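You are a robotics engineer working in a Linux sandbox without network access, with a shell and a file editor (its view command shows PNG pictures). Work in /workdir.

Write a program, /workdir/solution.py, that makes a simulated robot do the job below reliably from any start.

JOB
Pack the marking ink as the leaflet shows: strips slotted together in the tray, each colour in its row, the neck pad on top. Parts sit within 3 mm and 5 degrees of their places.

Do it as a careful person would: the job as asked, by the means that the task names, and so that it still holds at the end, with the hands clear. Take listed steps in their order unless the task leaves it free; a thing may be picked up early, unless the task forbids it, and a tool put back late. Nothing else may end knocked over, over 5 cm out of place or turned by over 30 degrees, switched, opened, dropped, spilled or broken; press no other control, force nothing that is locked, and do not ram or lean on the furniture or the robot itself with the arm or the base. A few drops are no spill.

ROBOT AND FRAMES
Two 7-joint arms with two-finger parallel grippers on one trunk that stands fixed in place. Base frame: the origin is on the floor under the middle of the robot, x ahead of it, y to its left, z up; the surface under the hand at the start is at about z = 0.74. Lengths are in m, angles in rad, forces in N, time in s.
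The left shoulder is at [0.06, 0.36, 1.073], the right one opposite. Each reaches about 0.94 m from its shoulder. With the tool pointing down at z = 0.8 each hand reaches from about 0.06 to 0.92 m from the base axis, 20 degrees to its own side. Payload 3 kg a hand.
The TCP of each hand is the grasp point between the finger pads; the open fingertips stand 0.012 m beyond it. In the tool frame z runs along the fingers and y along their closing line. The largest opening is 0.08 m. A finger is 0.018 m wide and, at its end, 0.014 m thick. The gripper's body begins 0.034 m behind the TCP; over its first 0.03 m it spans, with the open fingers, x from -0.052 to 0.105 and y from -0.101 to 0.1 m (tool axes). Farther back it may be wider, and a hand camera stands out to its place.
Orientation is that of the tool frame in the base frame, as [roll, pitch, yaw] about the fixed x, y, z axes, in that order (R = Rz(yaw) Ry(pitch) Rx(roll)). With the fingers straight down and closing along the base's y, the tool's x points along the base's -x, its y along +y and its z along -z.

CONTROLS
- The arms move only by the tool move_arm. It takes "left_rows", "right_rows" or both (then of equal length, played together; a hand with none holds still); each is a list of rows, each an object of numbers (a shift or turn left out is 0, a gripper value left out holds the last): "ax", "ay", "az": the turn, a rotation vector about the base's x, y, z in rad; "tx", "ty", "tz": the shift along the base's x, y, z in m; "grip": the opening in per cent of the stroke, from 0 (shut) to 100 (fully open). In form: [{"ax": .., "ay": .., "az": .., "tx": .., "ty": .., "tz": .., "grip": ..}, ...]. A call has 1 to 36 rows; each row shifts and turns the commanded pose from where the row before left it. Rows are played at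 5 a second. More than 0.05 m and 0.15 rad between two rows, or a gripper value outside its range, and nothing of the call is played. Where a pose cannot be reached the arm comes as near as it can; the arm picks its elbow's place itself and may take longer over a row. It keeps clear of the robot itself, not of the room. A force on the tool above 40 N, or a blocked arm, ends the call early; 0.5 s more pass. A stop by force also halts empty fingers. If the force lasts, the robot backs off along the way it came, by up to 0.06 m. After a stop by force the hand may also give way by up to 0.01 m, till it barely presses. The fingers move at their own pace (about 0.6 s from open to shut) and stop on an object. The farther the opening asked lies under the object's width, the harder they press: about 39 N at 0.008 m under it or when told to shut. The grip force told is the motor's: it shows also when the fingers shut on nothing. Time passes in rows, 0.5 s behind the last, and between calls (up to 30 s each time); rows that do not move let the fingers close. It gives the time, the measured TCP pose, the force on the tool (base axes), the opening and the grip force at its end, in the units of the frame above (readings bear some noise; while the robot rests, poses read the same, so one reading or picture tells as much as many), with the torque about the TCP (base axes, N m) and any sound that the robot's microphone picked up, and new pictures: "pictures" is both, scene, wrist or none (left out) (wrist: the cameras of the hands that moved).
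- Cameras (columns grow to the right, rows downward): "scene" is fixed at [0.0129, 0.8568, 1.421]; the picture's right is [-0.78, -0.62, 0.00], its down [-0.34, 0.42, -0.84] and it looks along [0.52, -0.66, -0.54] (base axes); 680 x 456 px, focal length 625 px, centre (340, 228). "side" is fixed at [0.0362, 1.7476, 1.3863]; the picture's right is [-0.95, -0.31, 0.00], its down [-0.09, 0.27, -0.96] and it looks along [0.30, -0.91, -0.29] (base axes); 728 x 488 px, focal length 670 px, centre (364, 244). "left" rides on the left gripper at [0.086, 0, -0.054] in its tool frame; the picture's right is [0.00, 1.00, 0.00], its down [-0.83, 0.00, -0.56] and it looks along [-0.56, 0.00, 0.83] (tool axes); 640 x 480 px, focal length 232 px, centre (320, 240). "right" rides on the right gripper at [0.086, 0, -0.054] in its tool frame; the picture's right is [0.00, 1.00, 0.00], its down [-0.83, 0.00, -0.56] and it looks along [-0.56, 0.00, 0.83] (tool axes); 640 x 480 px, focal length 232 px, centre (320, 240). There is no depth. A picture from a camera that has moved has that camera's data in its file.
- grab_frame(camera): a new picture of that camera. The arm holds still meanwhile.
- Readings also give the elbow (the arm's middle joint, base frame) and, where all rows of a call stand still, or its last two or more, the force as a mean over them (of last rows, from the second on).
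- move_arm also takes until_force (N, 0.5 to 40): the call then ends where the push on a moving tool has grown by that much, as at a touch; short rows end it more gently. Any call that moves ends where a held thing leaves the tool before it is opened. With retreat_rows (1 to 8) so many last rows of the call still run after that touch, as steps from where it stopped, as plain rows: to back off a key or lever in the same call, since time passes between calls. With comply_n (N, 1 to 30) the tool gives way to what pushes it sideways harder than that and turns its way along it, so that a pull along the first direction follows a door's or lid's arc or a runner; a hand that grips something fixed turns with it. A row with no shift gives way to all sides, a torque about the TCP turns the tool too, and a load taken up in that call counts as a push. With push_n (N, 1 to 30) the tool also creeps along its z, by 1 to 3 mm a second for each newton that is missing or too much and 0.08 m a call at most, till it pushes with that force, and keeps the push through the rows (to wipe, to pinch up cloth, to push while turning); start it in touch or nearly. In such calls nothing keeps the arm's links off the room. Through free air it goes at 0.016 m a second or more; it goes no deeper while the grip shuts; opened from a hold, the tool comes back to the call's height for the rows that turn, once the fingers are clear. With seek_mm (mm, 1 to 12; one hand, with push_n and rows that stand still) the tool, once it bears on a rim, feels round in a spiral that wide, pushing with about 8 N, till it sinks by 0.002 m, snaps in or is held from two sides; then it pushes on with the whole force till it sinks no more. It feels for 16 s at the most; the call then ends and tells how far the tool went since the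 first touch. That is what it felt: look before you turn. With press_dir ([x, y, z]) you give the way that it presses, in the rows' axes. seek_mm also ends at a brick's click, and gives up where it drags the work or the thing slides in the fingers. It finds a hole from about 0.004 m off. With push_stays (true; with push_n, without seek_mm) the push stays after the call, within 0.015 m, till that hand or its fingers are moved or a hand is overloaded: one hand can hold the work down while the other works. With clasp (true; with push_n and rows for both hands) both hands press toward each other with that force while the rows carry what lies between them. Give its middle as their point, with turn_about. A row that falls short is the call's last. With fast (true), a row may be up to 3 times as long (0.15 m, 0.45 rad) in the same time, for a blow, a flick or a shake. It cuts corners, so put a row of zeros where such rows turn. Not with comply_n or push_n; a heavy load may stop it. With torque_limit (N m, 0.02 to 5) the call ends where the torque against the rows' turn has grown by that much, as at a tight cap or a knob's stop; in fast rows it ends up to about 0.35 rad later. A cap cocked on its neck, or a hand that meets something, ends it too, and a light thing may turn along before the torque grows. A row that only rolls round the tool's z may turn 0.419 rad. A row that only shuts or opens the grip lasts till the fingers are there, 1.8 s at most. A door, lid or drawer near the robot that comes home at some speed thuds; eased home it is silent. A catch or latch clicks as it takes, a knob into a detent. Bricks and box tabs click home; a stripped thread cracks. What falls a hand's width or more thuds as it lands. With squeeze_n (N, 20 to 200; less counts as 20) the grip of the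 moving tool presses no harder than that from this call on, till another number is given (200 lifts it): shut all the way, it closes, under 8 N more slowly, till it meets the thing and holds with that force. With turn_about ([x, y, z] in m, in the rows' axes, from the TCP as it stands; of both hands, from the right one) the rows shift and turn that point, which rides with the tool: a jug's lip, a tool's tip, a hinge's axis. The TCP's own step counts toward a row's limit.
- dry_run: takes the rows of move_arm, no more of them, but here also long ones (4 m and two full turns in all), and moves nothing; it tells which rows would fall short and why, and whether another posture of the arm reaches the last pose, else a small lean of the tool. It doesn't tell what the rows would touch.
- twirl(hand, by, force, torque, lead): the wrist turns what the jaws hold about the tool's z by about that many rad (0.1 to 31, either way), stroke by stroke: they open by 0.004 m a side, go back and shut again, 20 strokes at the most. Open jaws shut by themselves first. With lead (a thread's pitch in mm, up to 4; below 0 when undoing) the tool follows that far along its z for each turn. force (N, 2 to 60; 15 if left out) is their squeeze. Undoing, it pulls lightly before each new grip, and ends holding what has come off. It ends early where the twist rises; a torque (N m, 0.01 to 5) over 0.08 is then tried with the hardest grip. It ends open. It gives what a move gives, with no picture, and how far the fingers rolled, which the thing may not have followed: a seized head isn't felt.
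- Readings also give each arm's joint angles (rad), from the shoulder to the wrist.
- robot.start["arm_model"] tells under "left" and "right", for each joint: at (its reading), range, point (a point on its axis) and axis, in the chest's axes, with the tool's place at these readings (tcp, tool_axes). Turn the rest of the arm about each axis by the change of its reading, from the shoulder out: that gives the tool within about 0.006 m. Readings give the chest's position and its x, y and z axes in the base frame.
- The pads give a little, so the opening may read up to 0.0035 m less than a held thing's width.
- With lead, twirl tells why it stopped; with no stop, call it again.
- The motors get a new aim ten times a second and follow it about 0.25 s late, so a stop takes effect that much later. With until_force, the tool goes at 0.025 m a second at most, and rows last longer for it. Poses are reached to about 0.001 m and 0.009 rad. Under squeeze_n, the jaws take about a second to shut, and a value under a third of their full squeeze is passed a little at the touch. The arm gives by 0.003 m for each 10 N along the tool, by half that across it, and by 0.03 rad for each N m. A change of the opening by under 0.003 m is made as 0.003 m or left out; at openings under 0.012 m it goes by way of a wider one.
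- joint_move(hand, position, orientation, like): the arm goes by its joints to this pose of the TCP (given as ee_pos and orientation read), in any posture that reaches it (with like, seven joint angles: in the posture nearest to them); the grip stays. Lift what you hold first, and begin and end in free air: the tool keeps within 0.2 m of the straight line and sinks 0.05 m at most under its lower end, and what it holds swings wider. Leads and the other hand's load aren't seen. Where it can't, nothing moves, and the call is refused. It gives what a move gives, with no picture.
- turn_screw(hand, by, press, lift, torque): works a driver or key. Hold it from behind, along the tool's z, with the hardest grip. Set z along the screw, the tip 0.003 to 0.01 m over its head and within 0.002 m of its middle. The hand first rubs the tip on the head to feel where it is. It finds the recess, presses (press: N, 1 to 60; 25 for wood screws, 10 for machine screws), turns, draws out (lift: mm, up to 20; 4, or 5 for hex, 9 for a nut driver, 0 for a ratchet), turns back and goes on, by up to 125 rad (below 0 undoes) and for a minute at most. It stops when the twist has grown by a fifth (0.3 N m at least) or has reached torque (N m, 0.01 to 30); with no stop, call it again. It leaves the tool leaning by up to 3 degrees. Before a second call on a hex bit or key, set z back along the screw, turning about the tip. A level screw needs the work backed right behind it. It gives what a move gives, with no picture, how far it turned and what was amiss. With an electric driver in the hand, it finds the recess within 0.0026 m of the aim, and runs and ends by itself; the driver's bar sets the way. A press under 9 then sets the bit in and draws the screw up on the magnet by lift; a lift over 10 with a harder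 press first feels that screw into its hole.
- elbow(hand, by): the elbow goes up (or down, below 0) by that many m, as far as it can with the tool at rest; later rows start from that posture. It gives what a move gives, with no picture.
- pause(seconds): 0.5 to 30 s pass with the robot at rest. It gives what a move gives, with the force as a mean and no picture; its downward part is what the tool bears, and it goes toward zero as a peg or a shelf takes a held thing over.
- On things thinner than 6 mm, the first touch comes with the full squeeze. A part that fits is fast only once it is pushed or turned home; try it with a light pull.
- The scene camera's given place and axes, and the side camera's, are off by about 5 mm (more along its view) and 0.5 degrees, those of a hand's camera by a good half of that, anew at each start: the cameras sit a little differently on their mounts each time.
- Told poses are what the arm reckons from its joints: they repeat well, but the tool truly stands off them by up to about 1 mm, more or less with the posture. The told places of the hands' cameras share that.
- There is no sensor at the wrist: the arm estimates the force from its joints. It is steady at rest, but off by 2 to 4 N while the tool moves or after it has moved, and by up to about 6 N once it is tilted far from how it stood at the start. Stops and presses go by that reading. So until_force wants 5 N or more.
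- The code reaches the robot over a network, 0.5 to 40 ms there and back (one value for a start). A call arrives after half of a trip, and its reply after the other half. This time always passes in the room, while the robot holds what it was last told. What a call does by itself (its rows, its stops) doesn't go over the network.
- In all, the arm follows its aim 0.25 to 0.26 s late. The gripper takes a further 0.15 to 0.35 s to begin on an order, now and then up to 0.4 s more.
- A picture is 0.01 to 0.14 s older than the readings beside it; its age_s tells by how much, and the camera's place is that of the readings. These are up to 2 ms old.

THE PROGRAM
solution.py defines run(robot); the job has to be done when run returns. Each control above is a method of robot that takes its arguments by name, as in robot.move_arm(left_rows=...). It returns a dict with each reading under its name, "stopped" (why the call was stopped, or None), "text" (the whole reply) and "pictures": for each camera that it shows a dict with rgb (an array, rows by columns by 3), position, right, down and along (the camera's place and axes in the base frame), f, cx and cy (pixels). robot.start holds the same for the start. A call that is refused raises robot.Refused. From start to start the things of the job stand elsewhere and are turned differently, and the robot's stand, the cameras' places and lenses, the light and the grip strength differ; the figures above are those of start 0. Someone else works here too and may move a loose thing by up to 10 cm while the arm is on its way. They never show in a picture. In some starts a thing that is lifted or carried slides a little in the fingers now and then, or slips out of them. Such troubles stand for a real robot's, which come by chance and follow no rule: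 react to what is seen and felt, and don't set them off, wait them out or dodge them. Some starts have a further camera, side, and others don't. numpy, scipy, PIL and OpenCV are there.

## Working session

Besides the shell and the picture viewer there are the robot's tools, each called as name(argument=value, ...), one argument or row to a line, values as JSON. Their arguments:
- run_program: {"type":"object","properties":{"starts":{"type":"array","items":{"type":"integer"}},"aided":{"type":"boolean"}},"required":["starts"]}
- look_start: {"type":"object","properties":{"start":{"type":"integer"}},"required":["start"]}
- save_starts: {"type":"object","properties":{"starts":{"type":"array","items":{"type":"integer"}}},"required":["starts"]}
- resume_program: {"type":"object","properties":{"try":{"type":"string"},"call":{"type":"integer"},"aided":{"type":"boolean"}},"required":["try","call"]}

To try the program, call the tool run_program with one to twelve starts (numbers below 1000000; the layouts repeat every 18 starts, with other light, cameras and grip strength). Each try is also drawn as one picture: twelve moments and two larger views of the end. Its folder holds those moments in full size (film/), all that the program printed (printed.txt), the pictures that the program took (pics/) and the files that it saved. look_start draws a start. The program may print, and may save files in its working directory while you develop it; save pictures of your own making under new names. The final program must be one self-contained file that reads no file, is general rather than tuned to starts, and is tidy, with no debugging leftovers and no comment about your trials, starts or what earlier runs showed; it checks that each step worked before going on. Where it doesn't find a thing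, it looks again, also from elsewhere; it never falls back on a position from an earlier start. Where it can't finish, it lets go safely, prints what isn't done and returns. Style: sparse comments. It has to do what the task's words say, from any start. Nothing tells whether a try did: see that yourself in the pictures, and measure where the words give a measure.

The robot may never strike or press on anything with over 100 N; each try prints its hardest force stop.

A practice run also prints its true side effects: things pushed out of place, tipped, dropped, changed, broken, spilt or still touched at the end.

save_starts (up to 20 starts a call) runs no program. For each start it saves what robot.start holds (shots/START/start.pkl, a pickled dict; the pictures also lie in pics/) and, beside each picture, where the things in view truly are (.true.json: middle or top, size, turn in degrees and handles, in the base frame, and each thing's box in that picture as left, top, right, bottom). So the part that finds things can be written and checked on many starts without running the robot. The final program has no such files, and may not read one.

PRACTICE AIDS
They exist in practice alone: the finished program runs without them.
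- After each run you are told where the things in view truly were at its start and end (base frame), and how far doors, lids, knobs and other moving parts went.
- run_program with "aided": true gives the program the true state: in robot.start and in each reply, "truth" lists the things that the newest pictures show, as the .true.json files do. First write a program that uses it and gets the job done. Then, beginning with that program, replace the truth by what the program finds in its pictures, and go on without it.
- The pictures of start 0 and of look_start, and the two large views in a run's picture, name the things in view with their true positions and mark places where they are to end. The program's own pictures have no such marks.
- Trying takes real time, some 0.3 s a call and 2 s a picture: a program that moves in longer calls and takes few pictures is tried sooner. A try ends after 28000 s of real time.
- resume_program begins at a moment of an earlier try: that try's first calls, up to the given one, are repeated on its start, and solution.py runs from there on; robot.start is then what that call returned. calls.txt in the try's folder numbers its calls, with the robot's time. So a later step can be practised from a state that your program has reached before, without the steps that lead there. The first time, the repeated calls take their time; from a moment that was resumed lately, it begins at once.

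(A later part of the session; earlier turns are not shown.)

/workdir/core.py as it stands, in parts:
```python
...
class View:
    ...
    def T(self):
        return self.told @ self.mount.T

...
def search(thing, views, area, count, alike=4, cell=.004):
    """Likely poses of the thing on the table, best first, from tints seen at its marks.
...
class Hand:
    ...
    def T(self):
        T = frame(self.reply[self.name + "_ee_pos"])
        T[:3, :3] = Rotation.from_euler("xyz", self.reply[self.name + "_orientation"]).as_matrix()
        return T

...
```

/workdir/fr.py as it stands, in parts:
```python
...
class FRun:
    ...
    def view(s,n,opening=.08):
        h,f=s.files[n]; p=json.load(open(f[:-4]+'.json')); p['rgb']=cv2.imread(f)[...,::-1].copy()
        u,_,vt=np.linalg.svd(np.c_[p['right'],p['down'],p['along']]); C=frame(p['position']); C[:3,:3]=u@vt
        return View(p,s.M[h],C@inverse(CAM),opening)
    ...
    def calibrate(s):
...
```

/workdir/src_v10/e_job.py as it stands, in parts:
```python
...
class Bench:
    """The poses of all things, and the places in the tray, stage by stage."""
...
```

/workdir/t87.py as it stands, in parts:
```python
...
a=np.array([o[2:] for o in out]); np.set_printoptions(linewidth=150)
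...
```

View /workdir/v/b.png

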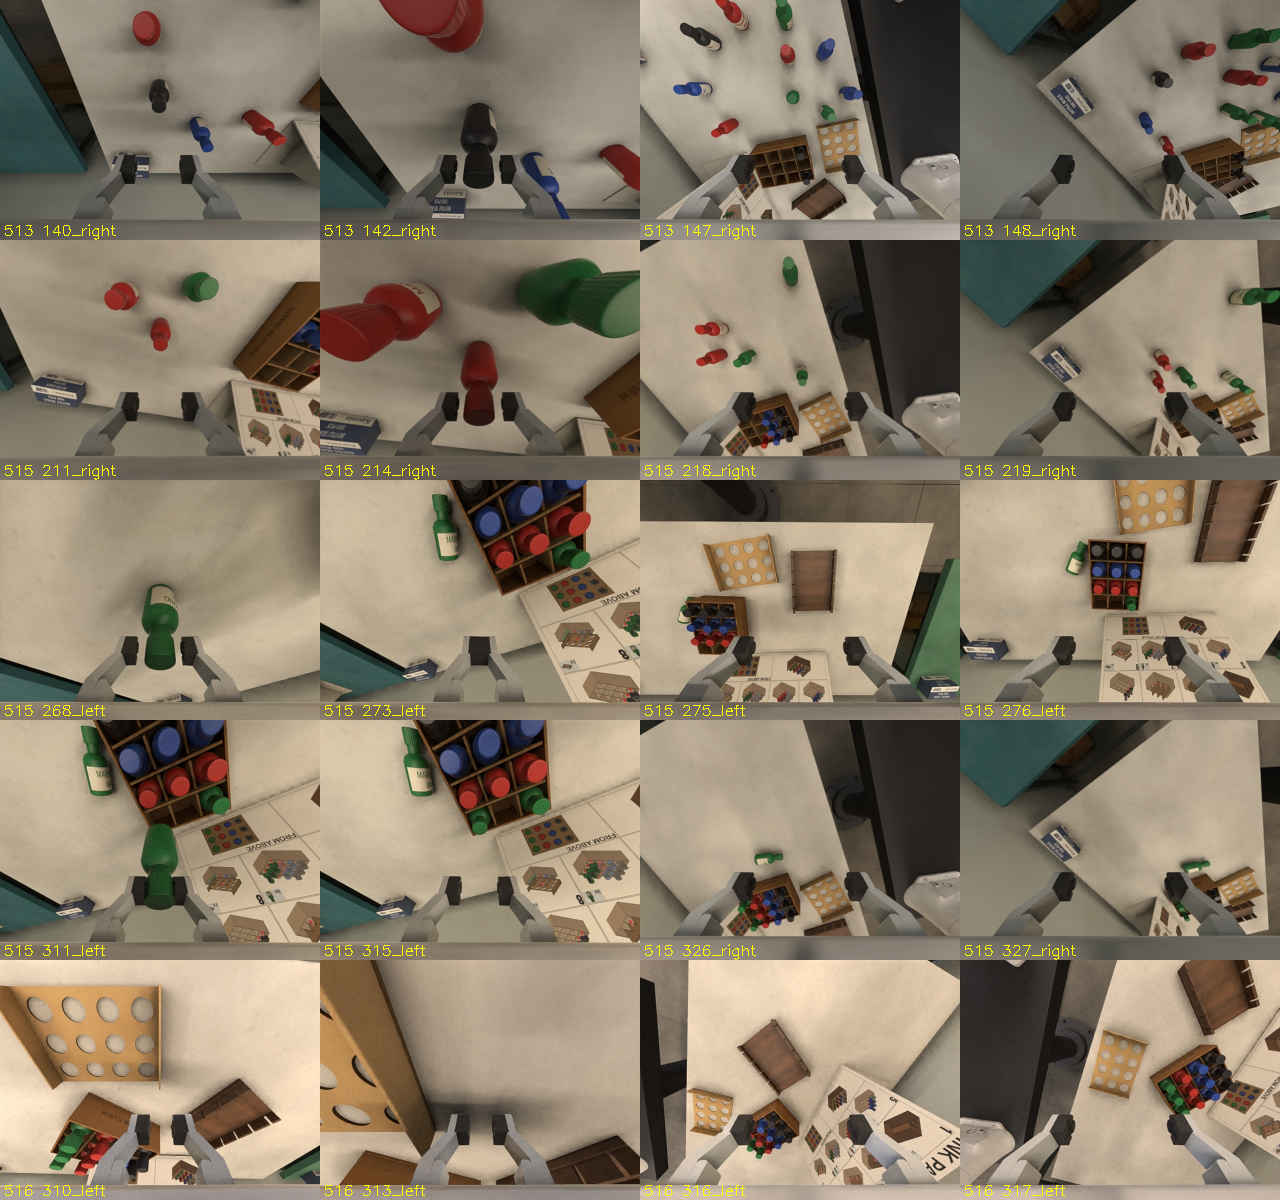

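View /workdir/v/a.png

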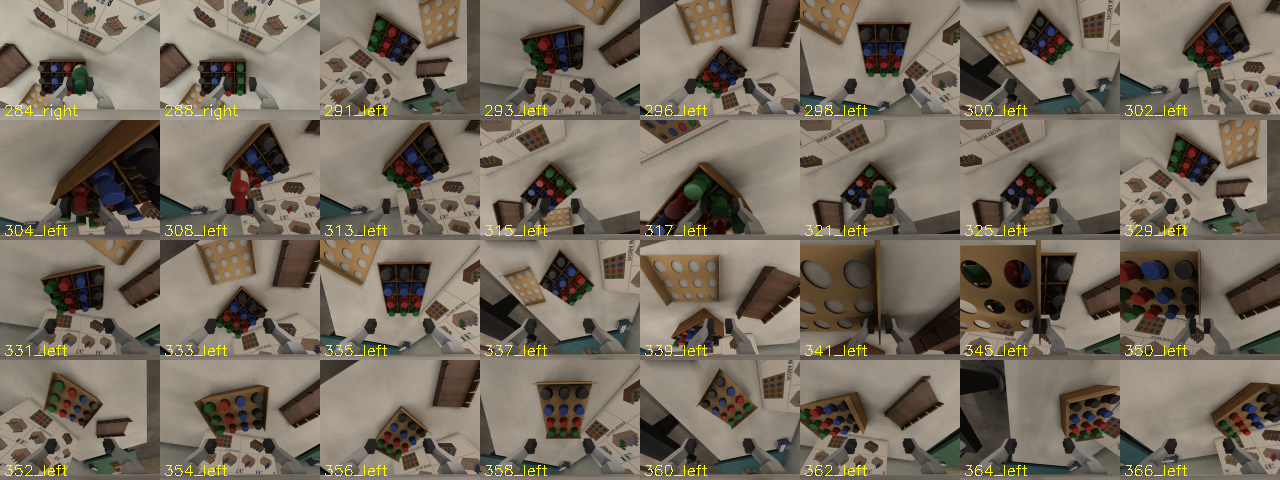

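View /workdir/v/c.png

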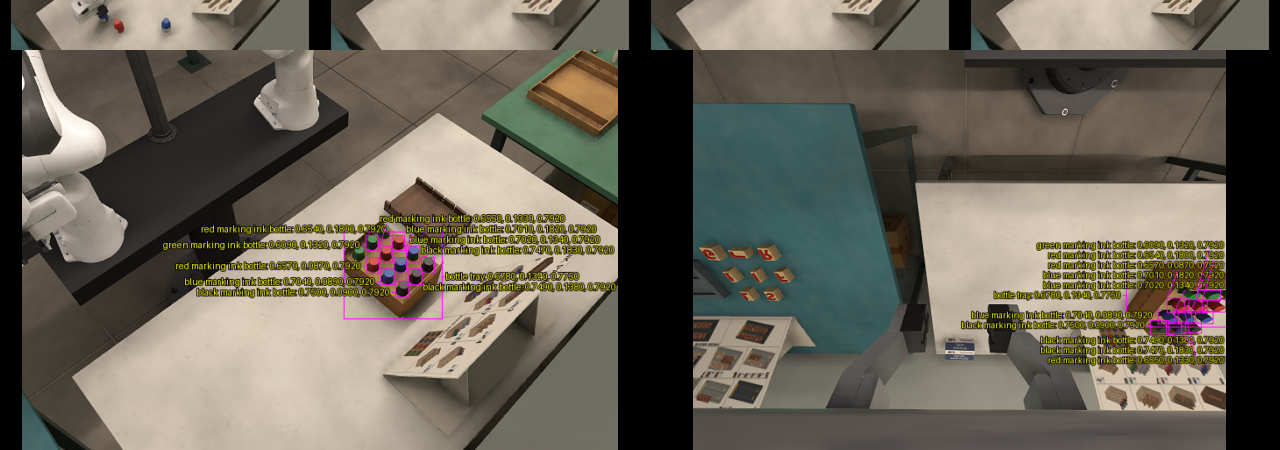

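```bash
cd /workdir && grep -n "def read_leaflet" -A45 src/e_job.py | cut -d- -f2- | cut -c1-130; cat > t124.py <<'E'
from fr import *
import sys
R=FRun(sys.argv[1]); tray=R.calibrate(); far=[R.view(k) for k in list(R.files)[:4]]
L=Bench().leaflet; L.T=search(L,far,Bench().area,1)[0]; print(L.T.round(3)); print([a for a in dir(L) if not a.startswith('_')])
E
python t124.py 054_start518; grep -n "class Leaflet" -A22 src/b_things.py | cut -c1-130; ls v | head -60 | tr '\n' ' '
```

```text
227:    def read_leaflet(self, views):
        """The order of the colours, from left to right in the leaflet's view from above."""
        votes = np.array([[tints(views, ink, apply(self.leaflet.T, row)).sum() for ink in INKS]
                          for row in Leaflet.rows])
        order = max(itertools.permutations(range(4)), key=lambda order: votes[range(4), order].sum())
        if np.sum(votes.argmax(1) == order) < 3:
            raise Trouble("the leaflet can't be read")
        return [INKS[j] for j in order]

    def lay_out(self, order):
        self.tray.T = self.tray.like(self.tray.T, self.leaflet.T @ flat(0, 0, 0, -np.pi / 2))
        self.stages = [[Place("long strip", flat(0, y, .004)) for y in (-PITCH / 2, PITCH / 2)],
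                       [Place("short strip", flat(x, 0, .004, np.pi / 2)) for x in (-PITCH, 0, PITCH)]]
        self.stages += [[Place(ink + " bottle", flat(PITCH * (k - 1.5), y, .004)) for y in (-PITCH, 0, PITCH)]
                        for k, ink in enumerate(order)]
        self.stages += [[Place("neck pad", flat(0, 0, RIM))]]


def shows_strip(views, strip, T):
    """Whether both halves of the strip's top edge show as a bright ridge."""
    xs, hits, total = np.linspace(.006 - strip.half, strip.half - .006, 40), np.zeros(40), np.zeros(40)
    for view in views:
        light, seen = view.rgb.mean(2), view.read("card", apply(T, grid(xs, [0], [STRIP_HEIGHT])))[1]
        left, top, right = (np.array([sample(light, view.project(apply(T, grid(xs, [y + side], [STRIP_HEIGHT]))))
                                      for y in np.linspace(-.001, .001, 5)]) for side in (-.0035, 0, .0035))
        hits += max((top > 1.08 * np.maximum(left, right)) & seen, key=np.sum)
        total += seen
    return hits.sum() > .35 * max(total.sum(), 12) and all(
        hits[half].sum() >= .25 * total[half].sum() for half in (xs < 0, xs > 0))


def shows_cap(views, bottle, T):
    tint = tints(views, bottle.tint, apply(T, lathe([(.006, .09), (.005, .095)], 8)))
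    return len(tint) >= 4 and tint.mean() > .6


def match_in_cell(views, bottle, T):
    """The match of a bottle that stands in the tray at about T, from the views that look down on it, or None."""
    cap = apply(T, (0, 0, .092))
    steep = [view for view in views if view.T[2, 3] - cap[2] > .75 * view.distance(cap)]
    if steep and shows_cap(steep, bottle, T):
        match = fit(bottle, steep, T, (.002, .002, 0, 0, 0, 0), reaches=(5, 3, 2, 2))
        return match if match.fair else None
    return None


[[1.    0.    0.    0.798]
 [0.    1.    0.    0.14 ]
 [0.    0.    1.    0.74 ]
 [0.    0.    0.    1.   ]]
['T', 'astray', 'at', 'body', 'bulk', 'grasps', 'hull', 'judged', 'leeway', 'lie', 'like', 'marks', 'middle', 'name', 'parts', 'rims', 'rows', 'slack', 'tint', 'turns', 'variants', 'xy', 'yaws']
239:class Leaflet(Thing):
240-    """Known by its 'from above' panel, whose middle is at u = 0."""
241-    name, tint = "leaflet", "print"
242-    yaws = np.radians(np.arange(-60, 61, 4))
243-    turns = (0,)
244-    rows = [on_sheet([u], (.0305, .0525, .0745)) for u in (-.033, -.011, .011, .033)]
245-    parts = [on_sheet((-.045, .045), (.019, .087))]
246-    marks = [("ink", np.vstack(rows), 1.5), ("card", on_sheet((-.022, 0, .022), (.0415, .0635)), .7),
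247-             ("print", on_sheet((-.04, -.02, 0, .02, .04), (.024, .082)), .5),
248-             ("print", on_sheet((-.053, .053), (.0305, .0525, .0745)), -1),
249-             ("print", on_sheet((-.03, 0, .03), (.011, .095)), -1)]
250-    hull = on_sheet(np.linspace(-.315, .113, 36), np.linspace(0, .31, 28))
251-
252-
253-class Place:
254-    """Where a part belongs, in the tray's frame."""
255-
256-    def __init__(self, name, at):
257-        self.name, self.at, self.part, self.redone = name, at, None, 0
258-
259-    def report(self, off):
260-        if off > .003:
261-            print(f"A {self.name} stays {1000 * off:.1f} mm off its place.")
a.png b.png bottle.png c.png leaf.png o1.txt o2.txt pad.png rack.png s18.png s19.png s20.png s21.png s22.png s23.png s24.png s25.png s26.png s27.png s28.png s29.png scenes0.png scenes1.png scenes2.png tray.png z1.png z2.png z3.png 
```

View /workdir/v/leaf.png

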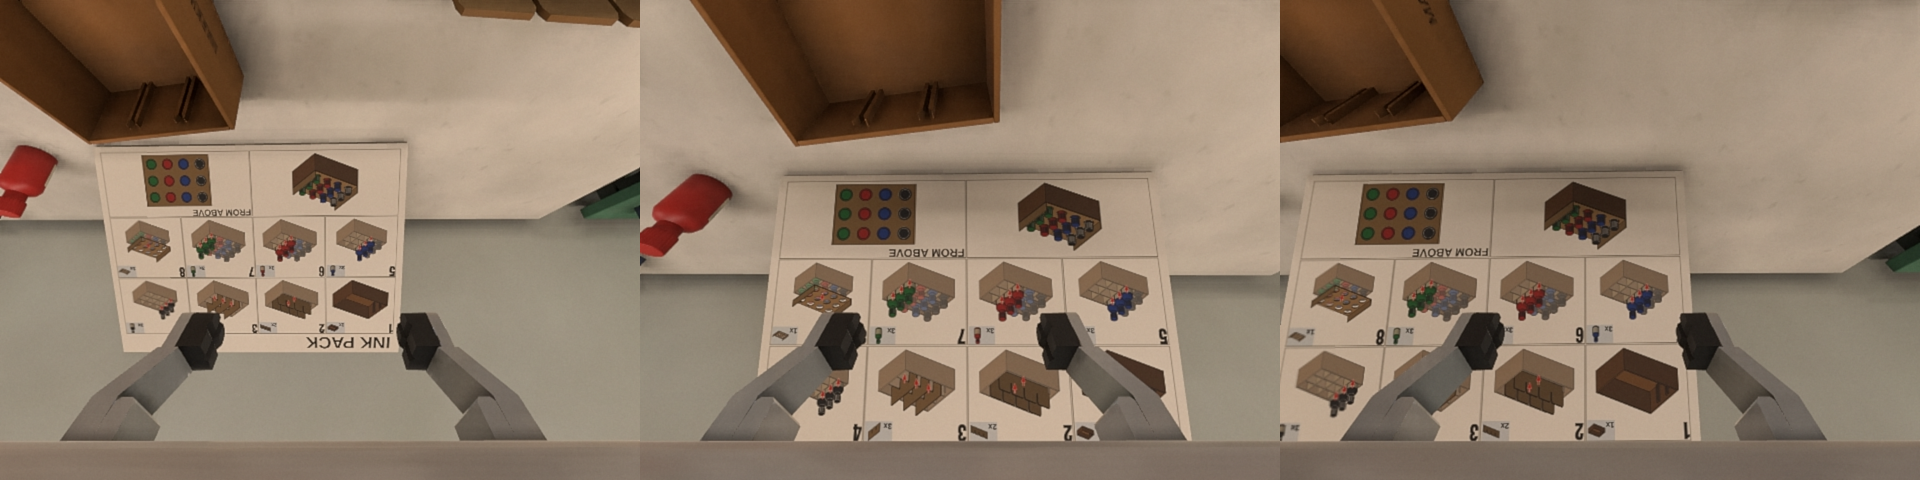

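View /workdir/v/tray.png

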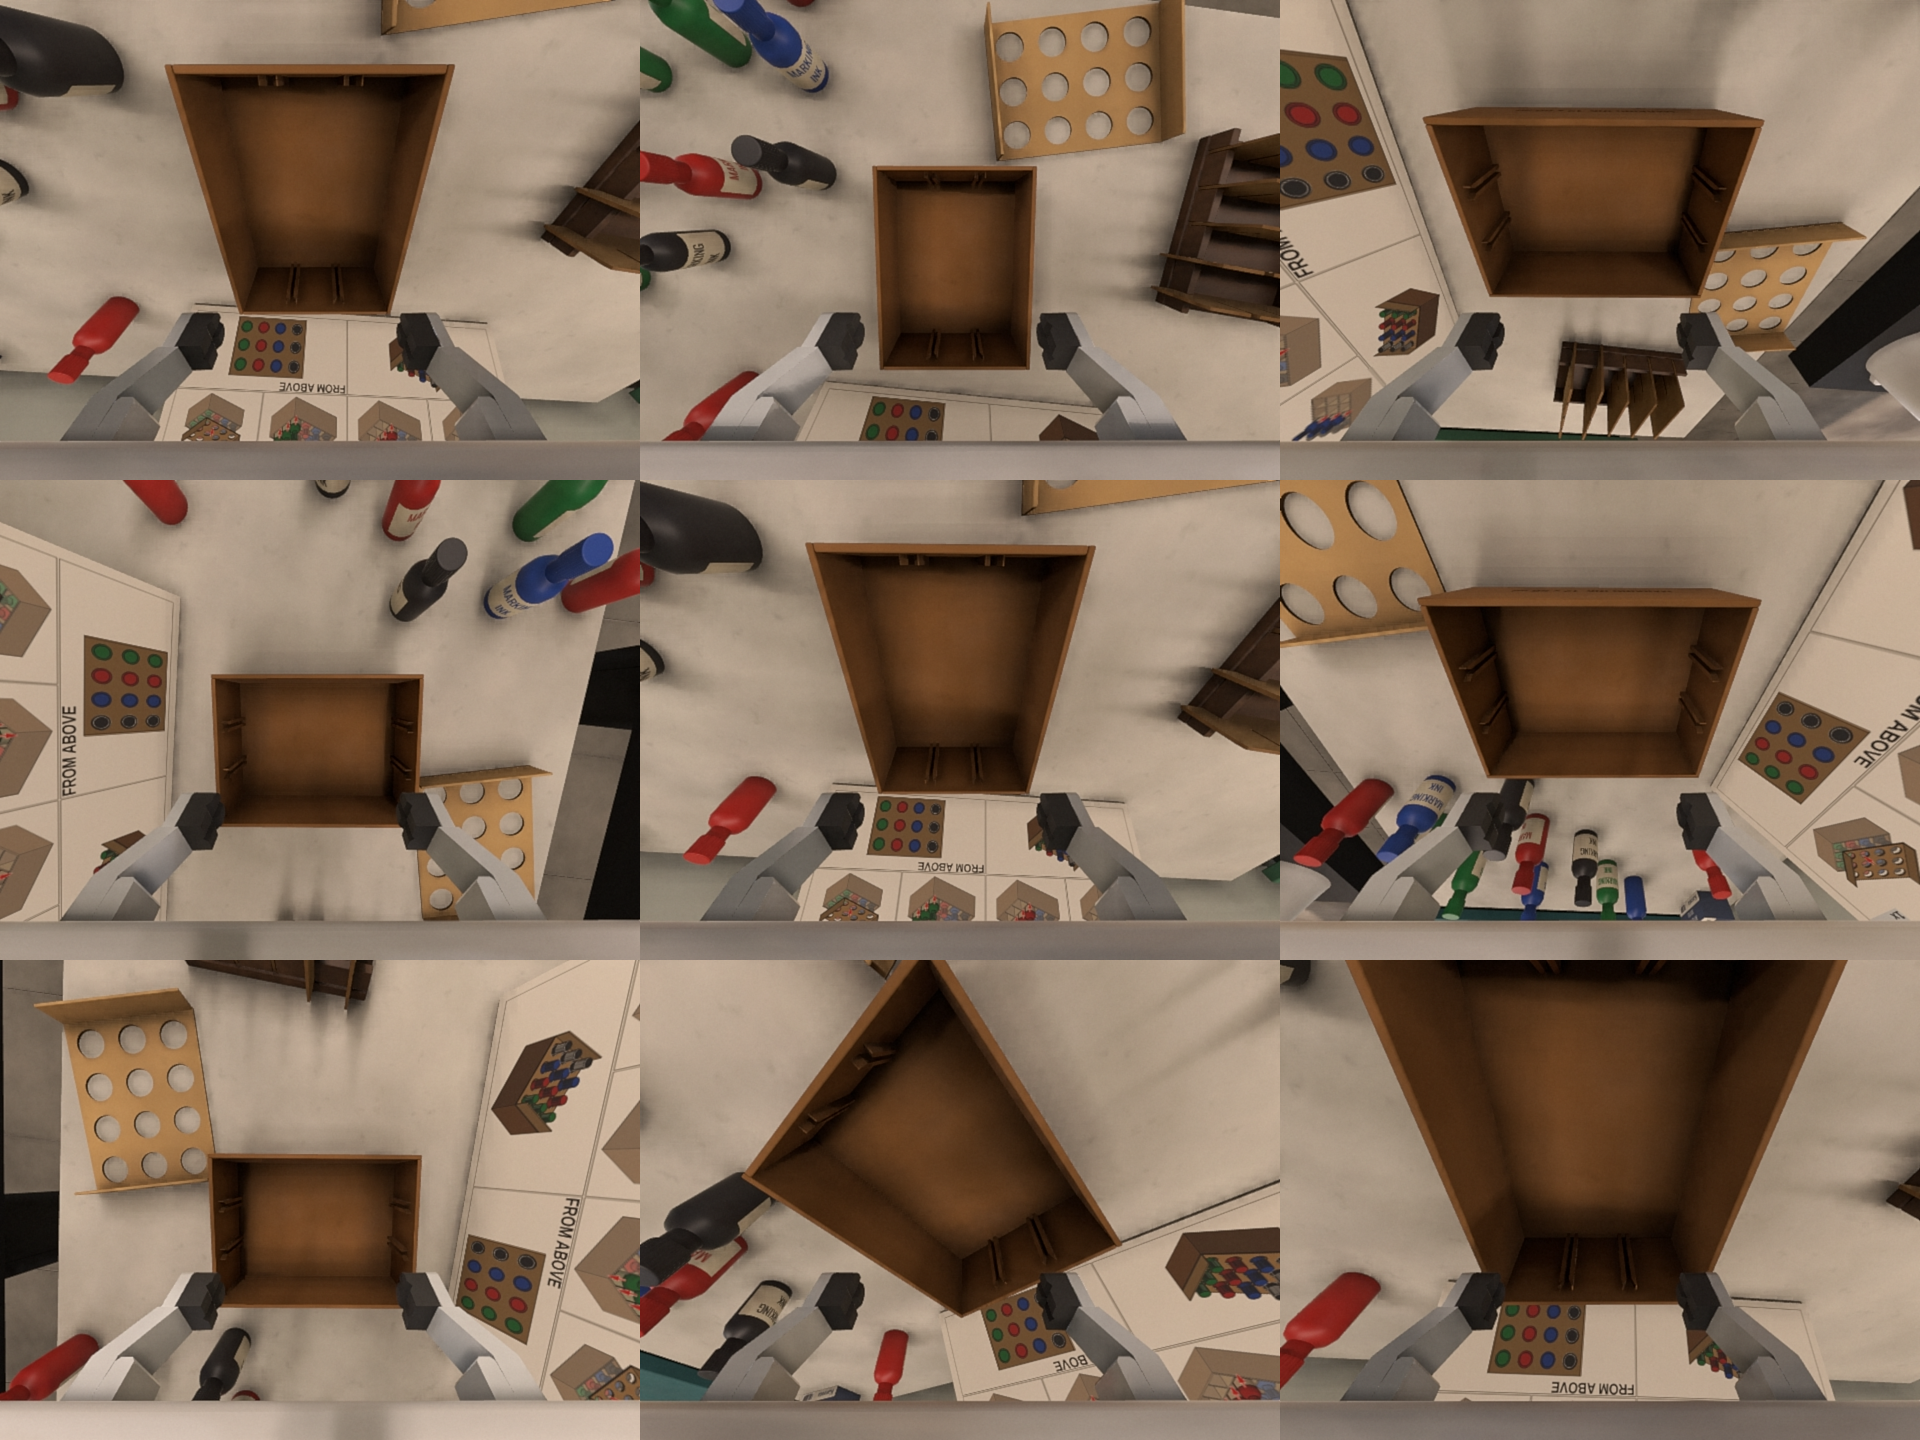

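run_program(
  starts=[520,521,522,523,524,525,526,527,528,529],
)

```text
start 520: the program ran to its end; ended at 514 s after 296 calls; force stops 0; side effects: none; picture: runs/055_start520/film.png
truly, at the start (base frame, m): bottle tray middle [0.648, -0.021, 0.775], turned -91.0 degrees; long strip middle [0.711, 0.324, 0.785], turned -69.0 degrees; long strip middle [0.749, 0.338, 0.785], turned -69.0 degrees; short strip middle [0.6, 0.28, 0.785], turned -69.0 degrees; short strip middle [0.637, 0.295, 0.785], turned -69.0 degrees; short strip middle [0.674, 0.309, 0.785], turned -69.0 degrees; black marking ink bottle middle [0.873, -0.2, 0.788], turned 76.0 degrees; black marking ink bottle middle [0.554, -0.271, 0.788], turned 98.0 degrees; black marking ink bottle middle [0.756, -0.419, 0.788], turned 171.0 degrees; blue marking ink bottle middle [0.643, -0.345, 0.788], turned -60.0 degrees; blue marking ink bottle middle [0.568, -0.338, 0.788], turned 49.0 degrees; blue marking ink bottle middle [0.505, -0.177, 0.788], turned -135.0 degrees; red marking ink bottle middle [0.801, -0.215, 0.788], turned 172.0 degrees; red marking ink bottle middle [0.733, -0.225, 0.788], turned -145.0 degrees; red marking ink bottle middle [0.465, -0.379, 0.788], turned 38.0 degrees; green marking ink bottle middle [0.438, -0.313, 0.788], turned 89.0 degrees
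truly, at the end (base frame, m): bottle tray middle [0.651, -0.022, 0.775], turned -91.0 degrees; long strip middle [0.628, -0.021, 0.777], turned -91.0 degrees; long strip middle [0.674, -0.022, 0.777], turned -91.0 degrees; short strip middle [0.652, 0.025, 0.777], turned -1.0 degrees; short strip middle [0.651, -0.022, 0.777], turned -1.0 degrees; short strip middle [0.651, -0.068, 0.777], turned -1.0 degrees; black marking ink bottle middle [0.7, 0.048, 0.792], turned 45.0 degrees; black marking ink bottle middle [0.651, 0.048, 0.792], turned 128.0 degrees; black marking ink bottle middle [0.606, 0.049, 0.792], turned -145.0 degrees; blue marking ink bottle middle [0.652, 0.001, 0.792], turned -16.0 degrees; blue marking ink bottle middle [0.698, 0.001, 0.792], turned 93.0 degrees; blue marking ink bottle middle [0.604, 0.002, 0.792], turned -113.0 degrees; red marking ink bottle middle [0.698, -0.047, 0.792], turned -151.0 degrees; red marking ink bottle middle [0.651, -0.046, 0.792], turned -116.0 degrees; red marking ink bottle middle [0.604, -0.046, 0.792], turned 83.0 degrees; green marking ink bottle middle [0.603, -0.092, 0.792], turned 125.0 degrees

start 521: the program ran to its end; ended at 486 s after 274 calls; force stops 0; side effects: none; picture: runs/055_start521/film.png
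truly, at the start (base frame, m): bottle tray middle [0.66, 0.214, 0.775], turned -91.0 degrees; long strip middle [0.601, 0.436, 0.785], turned -100.0 degrees; long strip middle [0.641, 0.429, 0.785], turned -100.0 degrees; short strip middle [0.483, 0.456, 0.785], turned -100.0 degrees; short strip middle [0.522, 0.45, 0.785], turned -100.0 degrees; short strip middle [0.562, 0.443, 0.785], turned -100.0 degrees; black marking ink bottle middle [0.705, -0.111, 0.788], turned 89.0 degrees; black marking ink bottle middle [0.404, -0.297, 0.788], turned 150.0 degrees; black marking ink bottle middle [0.791, -0.009, 0.788], turned 154.0 degrees; blue marking ink bottle middle [0.634, -0.189, 0.788], turned -92.0 degrees; blue marking ink bottle middle [0.75, 0.061, 0.788], turned -58.0 degrees; blue marking ink bottle middle [0.372, -0.044, 0.788], turned 69.0 degrees; red marking ink bottle middle [0.768, -0.154, 0.788], turned -76.0 degrees; red marking ink bottle middle [0.671, 0.021, 0.788], turned -108.0 degrees; red marking ink bottle middle [0.465, -0.185, 0.788], turned -64.0 degrees; green marking ink bottle middle [0.383, -0.21, 0.788], turned 67.0 degrees
truly, at the end (base frame, m): bottle tray middle [0.663, 0.214, 0.775], turned -91.0 degrees; long strip middle [0.64, 0.215, 0.777], turned 89.0 degrees; long strip middle [0.687, 0.214, 0.777], turned 89.0 degrees; short strip middle [0.665, 0.262, 0.777], turned 179.0 degrees; short strip middle [0.664, 0.215, 0.777], turned 179.0 degrees; short strip middle [0.663, 0.167, 0.777], turned 179.0 degrees; black marking ink bottle middle [0.666, 0.285, 0.792], turned 125.0 degrees; black marking ink bottle middle [0.619, 0.285, 0.792], turned -150.0 degrees; black marking ink bottle middle [0.713, 0.283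, 0.792], turned -35.0 degrees; blue marking ink bottle middle [0.712, 0.237, 0.792], turned -93.0 degrees; blue marking ink bottle middle [0.663, 0.238, 0.792], turned -81.0 degrees; blue marking ink bottle middle [0.617, 0.237, 0.792], turned 76.0 degrees; red marking ink bottle middle [0.711, 0.189, 0.792], turned 43.0 degrees; red marking ink bottle middle [0.662, 0.189, 0.792], turned -124.0 degrees; red marking ink bottle middle [0.617, 0.192, 0.792], turned -58.0 degrees; green marking ink bottle middle [0.616, 0.143, 0.792], turned 81.0 degrees

start 522: the program ran to its end; ended at 531 s after 286 calls; force stops 0; side effects: none; picture: runs/055_start522/film.png
truly, at the start (base frame, m): bottle tray middle [0.623, 0.146, 0.775], turned 7.0 degrees; long strip middle [0.591, 0.471, 0.785], turned -93.0 degrees; long strip middle [0.631, 0.469, 0.785], turned -93.0 degrees; short strip middle [0.471, 0.478, 0.785], turned -93.0 degrees; short strip middle [0.511, 0.476, 0.785], turned -93.0 degrees; short strip middle [0.551, 0.474, 0.785], turned -93.0 degrees; black marking ink bottle middle [0.359, -0.191, 0.788], turned 109.0 degrees; black marking ink bottle middle [0.641, -0.145, 0.788], turned 147.0 degrees; black marking ink bottle middle [0.541, -0.025, 0.788], turned 42.0 degrees; blue marking ink bottle middle [0.56, -0.262, 0.788], turned 59.0 degrees; blue marking ink bottle middle [0.434, -0.04, 0.788], turned 154.0 degrees; blue marking ink bottle middle [0.755, -0.304, 0.788], turned 13.0 degrees; red marking ink bottle middle [0.347, -0.057, 0.788], turned -23.0 degrees; red marking ink bottle middle [0.818, -0.097, 0.788], turned 54.0 degrees; red marking ink bottle middle [0.562, -0.11, 0.788], turned -119.0 degrees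; green marking ink bottle middle [0.69, -0.242, 0.788], turned -178.0 degrees
truly, at the end (base frame, m): bottle tray middle [0.624, 0.143, 0.775], turned 6.0 degrees; long strip middle [0.621, 0.166, 0.777], turned -174.0 degrees; long strip middle [0.626, 0.119, 0.777], turned -174.0 degrees; short strip middle [0.577, 0.137, 0.777], turned 96.0 degrees; short strip middle [0.624, 0.143, 0.777], turned 96.0 degrees; short strip middle [0.67, 0.147, 0.777], turned 97.0 degrees; black marking ink bottle middle [0.699, 0.104, 0.792], turned 145.0 degrees; black marking ink bottle middle [0.694, 0.151, 0.792], turned 130.0 degrees; black marking ink bottle middle [0.689, 0.197, 0.792], turned 63.0 degrees; blue marking ink bottle middle [0.646, 0.145, 0.792], turned 103.0 degrees; blue marking ink bottle middle [0.642, 0.191, 0.792], turned -178.0 degrees; blue marking ink bottle middle [0.652, 0.098, 0.792], turned 43.0 degrees; red marking ink bottle middle [0.601, 0.14, 0.792], turned -24.0 degrees; red marking ink bottle middle [0.595, 0.187, 0.792], turned 83.0 degrees; red marking ink bottle middle [0.606, 0.093, 0.792], turned -98.0 degrees; green marking ink bottle middle [0.549, 0.181, 0.792], turned -134.0 degrees

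start 523: the program ran to its end; ended at 648 s after 347 calls; force stops 0; side effects: none; picture: runs/055_start523/film.png
truly, at the start (base frame, m): bottle tray middle [0.534, 0.176, 0.775], turned 109.0 degrees; long strip middle [0.485, 0.413, 0.785], turned -99.0 degrees; long strip middle [0.524, 0.407, 0.785], turned -99.0 degrees; short strip middle [0.366, 0.432, 0.785], turned -99.0 degrees; short strip middle [0.406, 0.426, 0.785], turned -99.0 degrees; short strip middle [0.445, 0.419, 0.785], turned -99.0 degrees; black marking ink bottle middle [0.497, -0.114, 0.788], turned -147.0 degrees; black marking ink bottle middle [0.653, -0.106, 0.788], turned -15.0 degrees; black marking ink bottle middle [0.758, -0.188, 0.788], turned -43.0 degrees; blue marking ink bottle middle [0.641, -0.32, 0.788], turned -115.0 degrees; blue marking ink bottle middle [0.357, -0.202, 0.788], turned -44.0 degrees; blue marking ink bottle middle [0.508, -0.214, 0.788], turned -109.0 degrees; red marking ink bottle middle [0.251, -0.143, 0.788], turned -19.0 degrees; red marking ink bottle middle [0.496, -0.021, 0.788], turned -143.0 degrees; red marking ink bottle middle [0.346, -0.101, 0.788], turned -117.0 degrees; green marking ink bottle middle [0.569, -0.064, 0.788], turned 81.0 degrees
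truly, at the end (base frame, m): bottle tray middle [0.536, 0.176, 0.775], turned 109.0 degrees; long strip middle [0.514, 0.169, 0.777], turned 109.0 degrees; long strip middle [0.559, 0.184, 0.777], turned 109.0 degrees; short strip middle [0.552, 0.132, 0.777], turned -161.0 degrees; short strip middle [0.536, 0.177, 0.777], turned -161.0 degrees; short strip middle [0.521, 0.221, 0.777], turned -161.0 degrees; black marking ink bottle middle [0.557, 0.257, 0.792], turned -114.0 degrees; black marking ink bottle middle [0.469, 0.228, 0.792], turned 4.0 degrees; black marking ink bottle middle [0.514, 0.242, 0.792], turned -2.0 degrees; blue marking ink bottle middle [0.573, 0.212, 0.792], turned -65.0 degrees; blue marking ink bottle middle [0.529, 0.198, 0.792], turned -11.0 degrees; blue marking ink bottle middle [0.484, 0.183, 0.792], turned -60.0 degrees; red marking ink bottle middle [0.588, 0.169, 0.792], turned 22.0 degrees; red marking ink bottle middle [0.499, 0.139, 0.792], turned -118.0 degrees; red marking ink bottle middle [0.543, 0.153, 0.792], turned -99.0 degrees; green marking ink bottle middle [0.559, 0.109, 0.792], turned 92.0 degrees

start 524: the program ran to its end; ended at 490 s after 276 calls; force stops 0; side effects: none; picture: runs/055_start524/film.png
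truly, at the start (base frame, m): bottle tray middle [0.733, 0.082, 0.775], turned -87.0 degrees; long strip middle [0.775, 0.384, 0.785], turned -85.0 degrees; long strip middle [0.815, 0.387, 0.785], turned -85.0 degrees; short strip middle [0.656, 0.373, 0.785], turned -85.0 degrees; short strip middle [0.696, 0.377, 0.785], turned -85.0 degrees; short strip middle [0.736, 0.38, 0.785], turned -85.0 degrees; black marking ink bottle middle [0.466, -0.072, 0.788], turned -43.0 degrees; black marking ink bottle middle [0.763, -0.214, 0.788], turned -179.0 degrees; black marking ink bottle middle [0.476, -0.171, 0.788], turned 8.0 degrees; blue marking ink bottle middle [0.853, 0.051, 0.788], turned 23.0 degrees; blue marking ink bottle middle [0.531, 0.012, 0.788], turned -134.0 degrees; blue marking ink bottle middle [0.567, -0.246, 0.788], turned -170.0 degrees; red marking ink bottle middle [0.668, -0.092, 0.788], turned 23.0 degrees; red marking ink bottle middle [0.593, -0.121, 0.788], turned 21.0 degrees; red marking ink bottle middle [0.918, -0.154, 0.788], turned 88.0 degrees; green marking ink bottle middle [0.665, -0.171, 0.788], turned -39.0 degrees
truly, at the end (base frame, m): bottle tray middle [0.735, 0.082, 0.775], turned -87.0 degrees; long strip middle [0.712, 0.08, 0.777], turned -87.0 degrees; long strip middle [0.759, 0.082, 0.777], turned -87.0 degrees; short strip middle [0.733, 0.128, 0.777], turned 4.0 degrees; short strip middle [0.735, 0.081, 0.777], turned 4.0 degrees; short strip middle [0.738, 0.034, 0.777], turned 3.0 degrees; black marking ink bottle middle [0.731, 0.151, 0.792], turned -17.0 degrees; black marking ink bottle middle [0.778, 0.154, 0.792], turned -115.0 degrees; black marking ink bottle middle [0.684, 0.148, 0.792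], turned 41.0 degrees; blue marking ink bottle middle [0.733, 0.104, 0.792], turned 94.0 degrees; blue marking ink bottle middle [0.687, 0.101, 0.792], turned -137.0 degrees; blue marking ink bottle middle [0.781, 0.107, 0.792], turned -167.0 degrees; red marking ink bottle middle [0.735, 0.057, 0.792], turned 18.0 degrees; red marking ink bottle middle [0.689, 0.054, 0.792], turned 24.0 degrees; red marking ink bottle middle [0.784, 0.062, 0.792], turned 106.0 degrees; green marking ink bottle middle [0.74, 0.011, 0.792], turned -6.0 degrees

start 525: the program ran to its end; ended at 676 s after 375 calls; force stops 0; side effects: none; picture: runs/055_start525/film.png
truly, at the start (base frame, m): bottle tray middle [0.747, 0.008, 0.775], turned 91.0 degrees; long strip middle [0.756, 0.256, 0.785], turned -101.0 degrees; long strip middle [0.795, 0.248, 0.785], turned -101.0 degrees; short strip middle [0.638, 0.278, 0.785], turned -101.0 degrees; short strip middle [0.677, 0.271, 0.785], turned -101.0 degrees; short strip middle [0.717, 0.263, 0.785], turned -101.0 degrees; black marking ink bottle middle [0.819, -0.318, 0.788], turned 95.0 degrees; black marking ink bottle middle [0.468, -0.314, 0.788], turned -71.0 degrees; black marking ink bottle middle [0.663, -0.312, 0.788], turned 111.0 degrees; blue marking ink bottle middle [0.754, -0.222, 0.788], turned -138.0 degrees; blue marking ink bottle middle [0.682, -0.396, 0.788], turned -55.0 degrees; blue marking ink bottle middle [0.441, -0.146, 0.788], turned 95.0 degrees; red marking ink bottle middle [0.584, -0.161, 0.788], turned 175.0 degrees; red marking ink bottle middle [0.515, -0.155, 0.788], turned 156.0 degrees; red marking ink bottle middle [0.416, -0.233, 0.788], turned 112.0 degrees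; green marking ink bottle middle [0.825, -0.235, 0.788], turned 32.0 degrees
truly, at the end (base frame, m): bottle tray middle [0.751, 0.007, 0.775], turned 91.0 degrees; long strip middle [0.775, 0.008, 0.777], turned -89.0 degrees; long strip middle [0.728, 0.007, 0.777], turned -89.0 degrees; short strip middle [0.752, -0.039, 0.777], turned 1.0 degrees; short strip middle [0.751, 0.007, 0.777], turned 1.0 degrees; short strip middle [0.75, 0.054, 0.777], turned 1.0 degrees; black marking ink bottle middle [0.749, 0.078, 0.792], turned 179.0 degrees; black marking ink bottle middle [0.704, 0.076, 0.792], turned -33.0 degrees; black marking ink bottle middle [0.796, 0.08, 0.792], turned 134.0 degrees; blue marking ink bottle middle [0.796, 0.033, 0.792], turned -25.0 degrees; blue marking ink bottle middle [0.75, 0.032, 0.792], turned -9.0 degrees; blue marking ink bottle middle [0.704, 0.029, 0.792], turned 111.0 degrees; red marking ink bottle middle [0.799, -0.015, 0.792], turned -162.0 degrees; red marking ink bottle middle [0.705, -0.018, 0.792], turned 180.0 degrees; red marking ink bottle middle [0.751, -0.017, 0.792], turned 136.0 degrees; green marking ink bottle middle [0.8, -0.061, 0.792], turned 71.0 degrees

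start 526: the program ran to its end; ended at 502 s after 287 calls; force stops 0; side effects: none; picture: runs/055_start526/film.png
truly, at the start (base frame, m): bottle tray middle [0.557, -0.044, 0.775], turned -84.0 degrees; long strip middle [0.451, 0.238, 0.785], turned -63.0 degrees; long strip middle [0.487, 0.256, 0.785], turned -63.0 degrees; short strip middle [0.344, 0.184, 0.785], turned -63.0 degrees; short strip middle [0.379, 0.202, 0.785], turned -63.0 degrees; short strip middle [0.415, 0.22, 0.785], turned -63.0 degrees; black marking ink bottle middle [0.688, -0.032, 0.788], turned -136.0 degrees; black marking ink bottle middle [0.516, -0.275, 0.788], turned 121.0 degrees; black marking ink bottle middle [0.62, -0.207, 0.788], turned -74.0 degrees; blue marking ink bottle middle [0.68, -0.117, 0.788], turned -78.0 degrees; blue marking ink bottle middle [0.512, -0.349, 0.788], turned -15.0 degrees; blue marking ink bottle middle [0.549, -0.205, 0.788], turned 22.0 degrees; red marking ink bottle middle [0.63, -0.449, 0.788], turned -136.0 degrees; red marking ink bottle middle [0.44, -0.301, 0.788], turned -5.0 degrees; red marking ink bottle middle [0.447, -0.417, 0.788], turned 86.0 degrees; green marking ink bottle middle [0.691, -0.2, 0.788], turned -10.0 degrees
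truly, at the end (base frame, m): bottle tray middle [0.56, -0.046, 0.775], turned -84.0 degrees; long strip middle [0.537, -0.049, 0.777], turned -84.0 degrees; long strip middle [0.583, -0.043, 0.777], turned -84.0 degrees; short strip middle [0.565, -0.093, 0.777], turned 7.0 degrees; short strip middle [0.555, 0.001, 0.777], turned 7.0 degrees; short strip middle [0.56, -0.046, 0.777], turned 7.0 degrees; black marking ink bottle middle [0.599, 0.029, 0.792], turned -137.0 degrees; black marking ink bottle middle [0.505, 0.019, 0.792], turned 151.0 degrees; black marking ink bottle middle [0.552, 0.025, 0.792], turned -53.0 degrees; blue marking ink bottle middle [0.511, -0.028, 0.792], turned -49.0 degrees; blue marking ink bottle middle [0.557, -0.022, 0.792], turned 36.0 degrees; blue marking ink bottle middle [0.604, -0.017, 0.792], turned 59.0 degrees; red marking ink bottle middle [0.61, -0.065, 0.792], turned -77.0 degrees; red marking ink bottle middle [0.517, -0.075, 0.792], turned 38.0 degrees; red marking ink bottle middle [0.562, -0.068, 0.792], turned 145.0 degrees; green marking ink bottle middle [0.521, -0.121, 0.792], turned 27.0 degrees

start 527: the program ran to its end; ended at 491 s after 276 calls; force stops 0; side effects: none; picture: runs/055_start527/film.png
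truly, at the start (base frame, m): bottle tray middle [0.676, 0.04, 0.775], turned 96.0 degrees; long strip middle [0.697, 0.312, 0.785], turned -67.0 degrees; long strip middle [0.734, 0.327, 0.785], turned -67.0 degrees; short strip middle [0.586, 0.266, 0.785], turned -67.0 degrees; short strip middle [0.623, 0.281, 0.785], turned -67.0 degrees; short strip middle [0.66, 0.296, 0.785], turned -67.0 degrees; black marking ink bottle middle [0.645, -0.133, 0.788], turned 112.0 degrees; black marking ink bottle middle [0.67, -0.319, 0.788], turned -17.0 degrees; black marking ink bottle middle [0.853, -0.301, 0.788], turned -100.0 degrees; blue marking ink bottle middle [0.755, -0.155, 0.788], turned -22.0 degrees; blue marking ink bottle middle [0.737, -0.427, 0.788], turned 49.0 degrees; blue marking ink bottle middle [0.402, -0.139, 0.788], turned 113.0 degrees; red marking ink bottle middle [0.577, -0.195, 0.788], turned -2.0 degrees; red marking ink bottle middle [0.443, -0.336, 0.788], turned -72.0 degrees; red marking ink bottle middle [0.573, -0.332, 0.788], turned -129.0 degrees; green marking ink bottle middle [0.59, -0.451, 0.788], turned -103.0 degrees
truly, at the end (base frame, m): bottle tray middle [0.678, 0.039, 0.775], turned 96.0 degrees; long strip middle [0.655, 0.036, 0.777], turned -83.0 degrees; long strip middle [0.702, 0.042, 0.777], turned -83.0 degrees; short strip middle [0.673, 0.086, 0.777], turned 7.0 degrees; short strip middle [0.678, 0.039, 0.777], turned 7.0 degrees; short strip middle [0.684, -0.008, 0.777], turned 7.0 degrees; black marking ink bottle middle [0.624, 0.104, 0.792], turned 126.0 degrees; black marking ink bottle middle [0.67, 0.109, 0.792], turned 20.0 degrees; black marking ink bottle middle [0.717, 0.114, 0.792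], turned -48.0 degrees; blue marking ink bottle middle [0.629, 0.057, 0.792], turned 15.0 degrees; blue marking ink bottle middle [0.675, 0.063, 0.792], turned 108.0 degrees; blue marking ink bottle middle [0.722, 0.067, 0.792], turned 127.0 degrees; red marking ink bottle middle [0.634, 0.01, 0.792], turned 4.0 degrees; red marking ink bottle middle [0.728, 0.02, 0.792], turned -21.0 degrees; red marking ink bottle middle [0.681, 0.017, 0.792], turned -77.0 degrees; green marking ink bottle middle [0.685, -0.031, 0.792], turned -44.0 degrees

start 528: the program ran to its end; ended at 510 s after 302 calls; force stops 0; side effects: none; picture: runs/055_start528/film.png
truly, at the start (base frame, m): bottle tray middle [0.582, 0.04, 0.775], turned -91.0 degrees; long strip middle [0.504, 0.272, 0.785], turned -89.0 degrees; long strip middle [0.544, 0.273, 0.785], turned -89.0 degrees; short strip middle [0.384, 0.269, 0.785], turned -89.0 degrees; short strip middle [0.424, 0.27, 0.785], turned -89.0 degrees; short strip middle [0.464, 0.271, 0.785], turned -89.0 degrees; black marking ink bottle middle [0.64, -0.181, 0.788], turned 89.0 degrees; black marking ink bottle middle [0.483, -0.38, 0.788], turned -173.0 degrees; black marking ink bottle middle [0.389, -0.125, 0.788], turned 103.0 degrees; blue marking ink bottle middle [0.499, -0.153, 0.788], turned -124.0 degrees; blue marking ink bottle middle [0.7, -0.249, 0.788], turned 74.0 degrees; blue marking ink bottle middle [0.435, -0.304, 0.788], turned -86.0 degrees; red marking ink bottle middle [0.573, -0.241, 0.788], turned -36.0 degrees; red marking ink bottle middle [0.737, 0.084, 0.788], turned 30.0 degrees; red marking ink bottle middle [0.687, -0.443, 0.788], turned -172.0 degrees; green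 marking ink bottle middle [0.37, -0.269, 0.788], turned 157.0 degrees
truly, at the end (base frame, m): bottle tray middle [0.585, 0.037, 0.775], turned -91.0 degrees; long strip middle [0.561, 0.038, 0.777], turned -91.0 degrees; long strip middle [0.608, 0.037, 0.777], turned -91.0 degrees; short strip middle [0.584, -0.009, 0.777], turned 179.0 degrees; short strip middle [0.586, 0.085, 0.777], turned -1.0 degrees; short strip middle [0.584, 0.037, 0.777], turned -1.0 degrees; black marking ink bottle middle [0.586, 0.107, 0.792], turned 118.0 degrees; black marking ink bottle middle [0.633, 0.106, 0.792], turned -137.0 degrees; black marking ink bottle middle [0.539, 0.108, 0.792], turned 110.0 degrees; blue marking ink bottle middle [0.632, 0.061, 0.792], turned -103.0 degrees; blue marking ink bottle middle [0.585, 0.06, 0.792], turned 111.0 degrees; blue marking ink bottle middle [0.538, 0.06, 0.792], turned -49.0 degrees; red marking ink bottle middle [0.585, 0.014, 0.792], turned -6.0 degrees; red marking ink bottle middle [0.631, 0.012, 0.792], turned 7.0 degrees; red marking ink bottle middle [0.538, 0.014, 0.792], turned -121.0 degrees; green marking ink bottle middle [0.584, -0.034, 0.792], turned 178.0 degrees

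start 529: the program ran to its end; ended at 486 s after 278 calls; force stops 0; side effects: none; picture: runs/055_start529/film.png
truly, at the start (base frame, m): bottle tray middle [0.586, 0.184, 0.775], turned 43.0 degrees; long strip middle [0.563, 0.423, 0.785], turned -83.0 degrees; long strip middle [0.603, 0.427, 0.785], turned -83.0 degrees; short strip middle [0.444, 0.409, 0.785], turned -83.0 degrees; short strip middle [0.484, 0.413, 0.785], turned -83.0 degrees; short strip middle [0.523, 0.418, 0.785], turned -83.0 degrees; black marking ink bottle middle [0.752, -0.054, 0.788], turned -125.0 degrees; black marking ink bottle middle [0.806, -0.169, 0.788], turned 95.0 degrees; black marking ink bottle middle [0.719, -0.148, 0.788], turned -157.0 degrees; blue marking ink bottle middle [0.641, 0.011, 0.788], turned 89.0 degrees; blue marking ink bottle middle [0.459, -0.027, 0.788], turned 109.0 degrees; blue marking ink bottle middle [0.337, -0.133, 0.788], turned -144.0 degrees; red marking ink bottle middle [0.626, -0.289, 0.788], turned -174.0 degrees; red marking ink bottle middle [0.56, -0.101, 0.788], turned -87.0 degrees; red marking ink bottle middle [0.46, -0.141, 0.788], turned 165.0 degrees; green marking ink bottle middle [0.581, 0.001, 0.788], turned 94.0 degrees
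truly, at the end (base frame, m): bottle tray middle [0.588, 0.183, 0.775], turned 42.0 degrees; long strip middle [0.605, 0.166, 0.777], turned -138.0 degrees; long strip middle [0.573, 0.2, 0.777], turned 42.0 degrees; short strip middle [0.623, 0.215, 0.777], turned -47.0 degrees; short strip middle [0.588, 0.183, 0.777], turned -47.0 degrees; short strip middle [0.554, 0.151, 0.777], turned -48.0 degrees; black marking ink bottle middle [0.609, 0.265, 0.792], turned -135.0 degrees; black marking ink bottle middle [0.64, 0.23, 0.792], turned 145.0 degrees; black marking ink bottle middle [0.674, 0.196, 0.792], turned 43.0 degrees; blue marking ink bottle middle [0.638, 0.164, 0.792], turned 116.0 degrees; blue marking ink bottle middle [0.606, 0.197, 0.792], turned 151.0 degrees; blue marking ink bottle middle [0.575, 0.233, 0.792], turned -86.0 degrees; red marking ink bottle middle [0.601, 0.133, 0.792], turned 176.0 degrees; red marking ink bottle middle [0.571, 0.166, 0.792], turned -45.0 degrees; red marking ink bottle middle [0.539, 0.202, 0.792], turned -146.0 degrees; green marking ink bottle middle [0.568, 0.1, 0.792], turned 99.0 degrees
```

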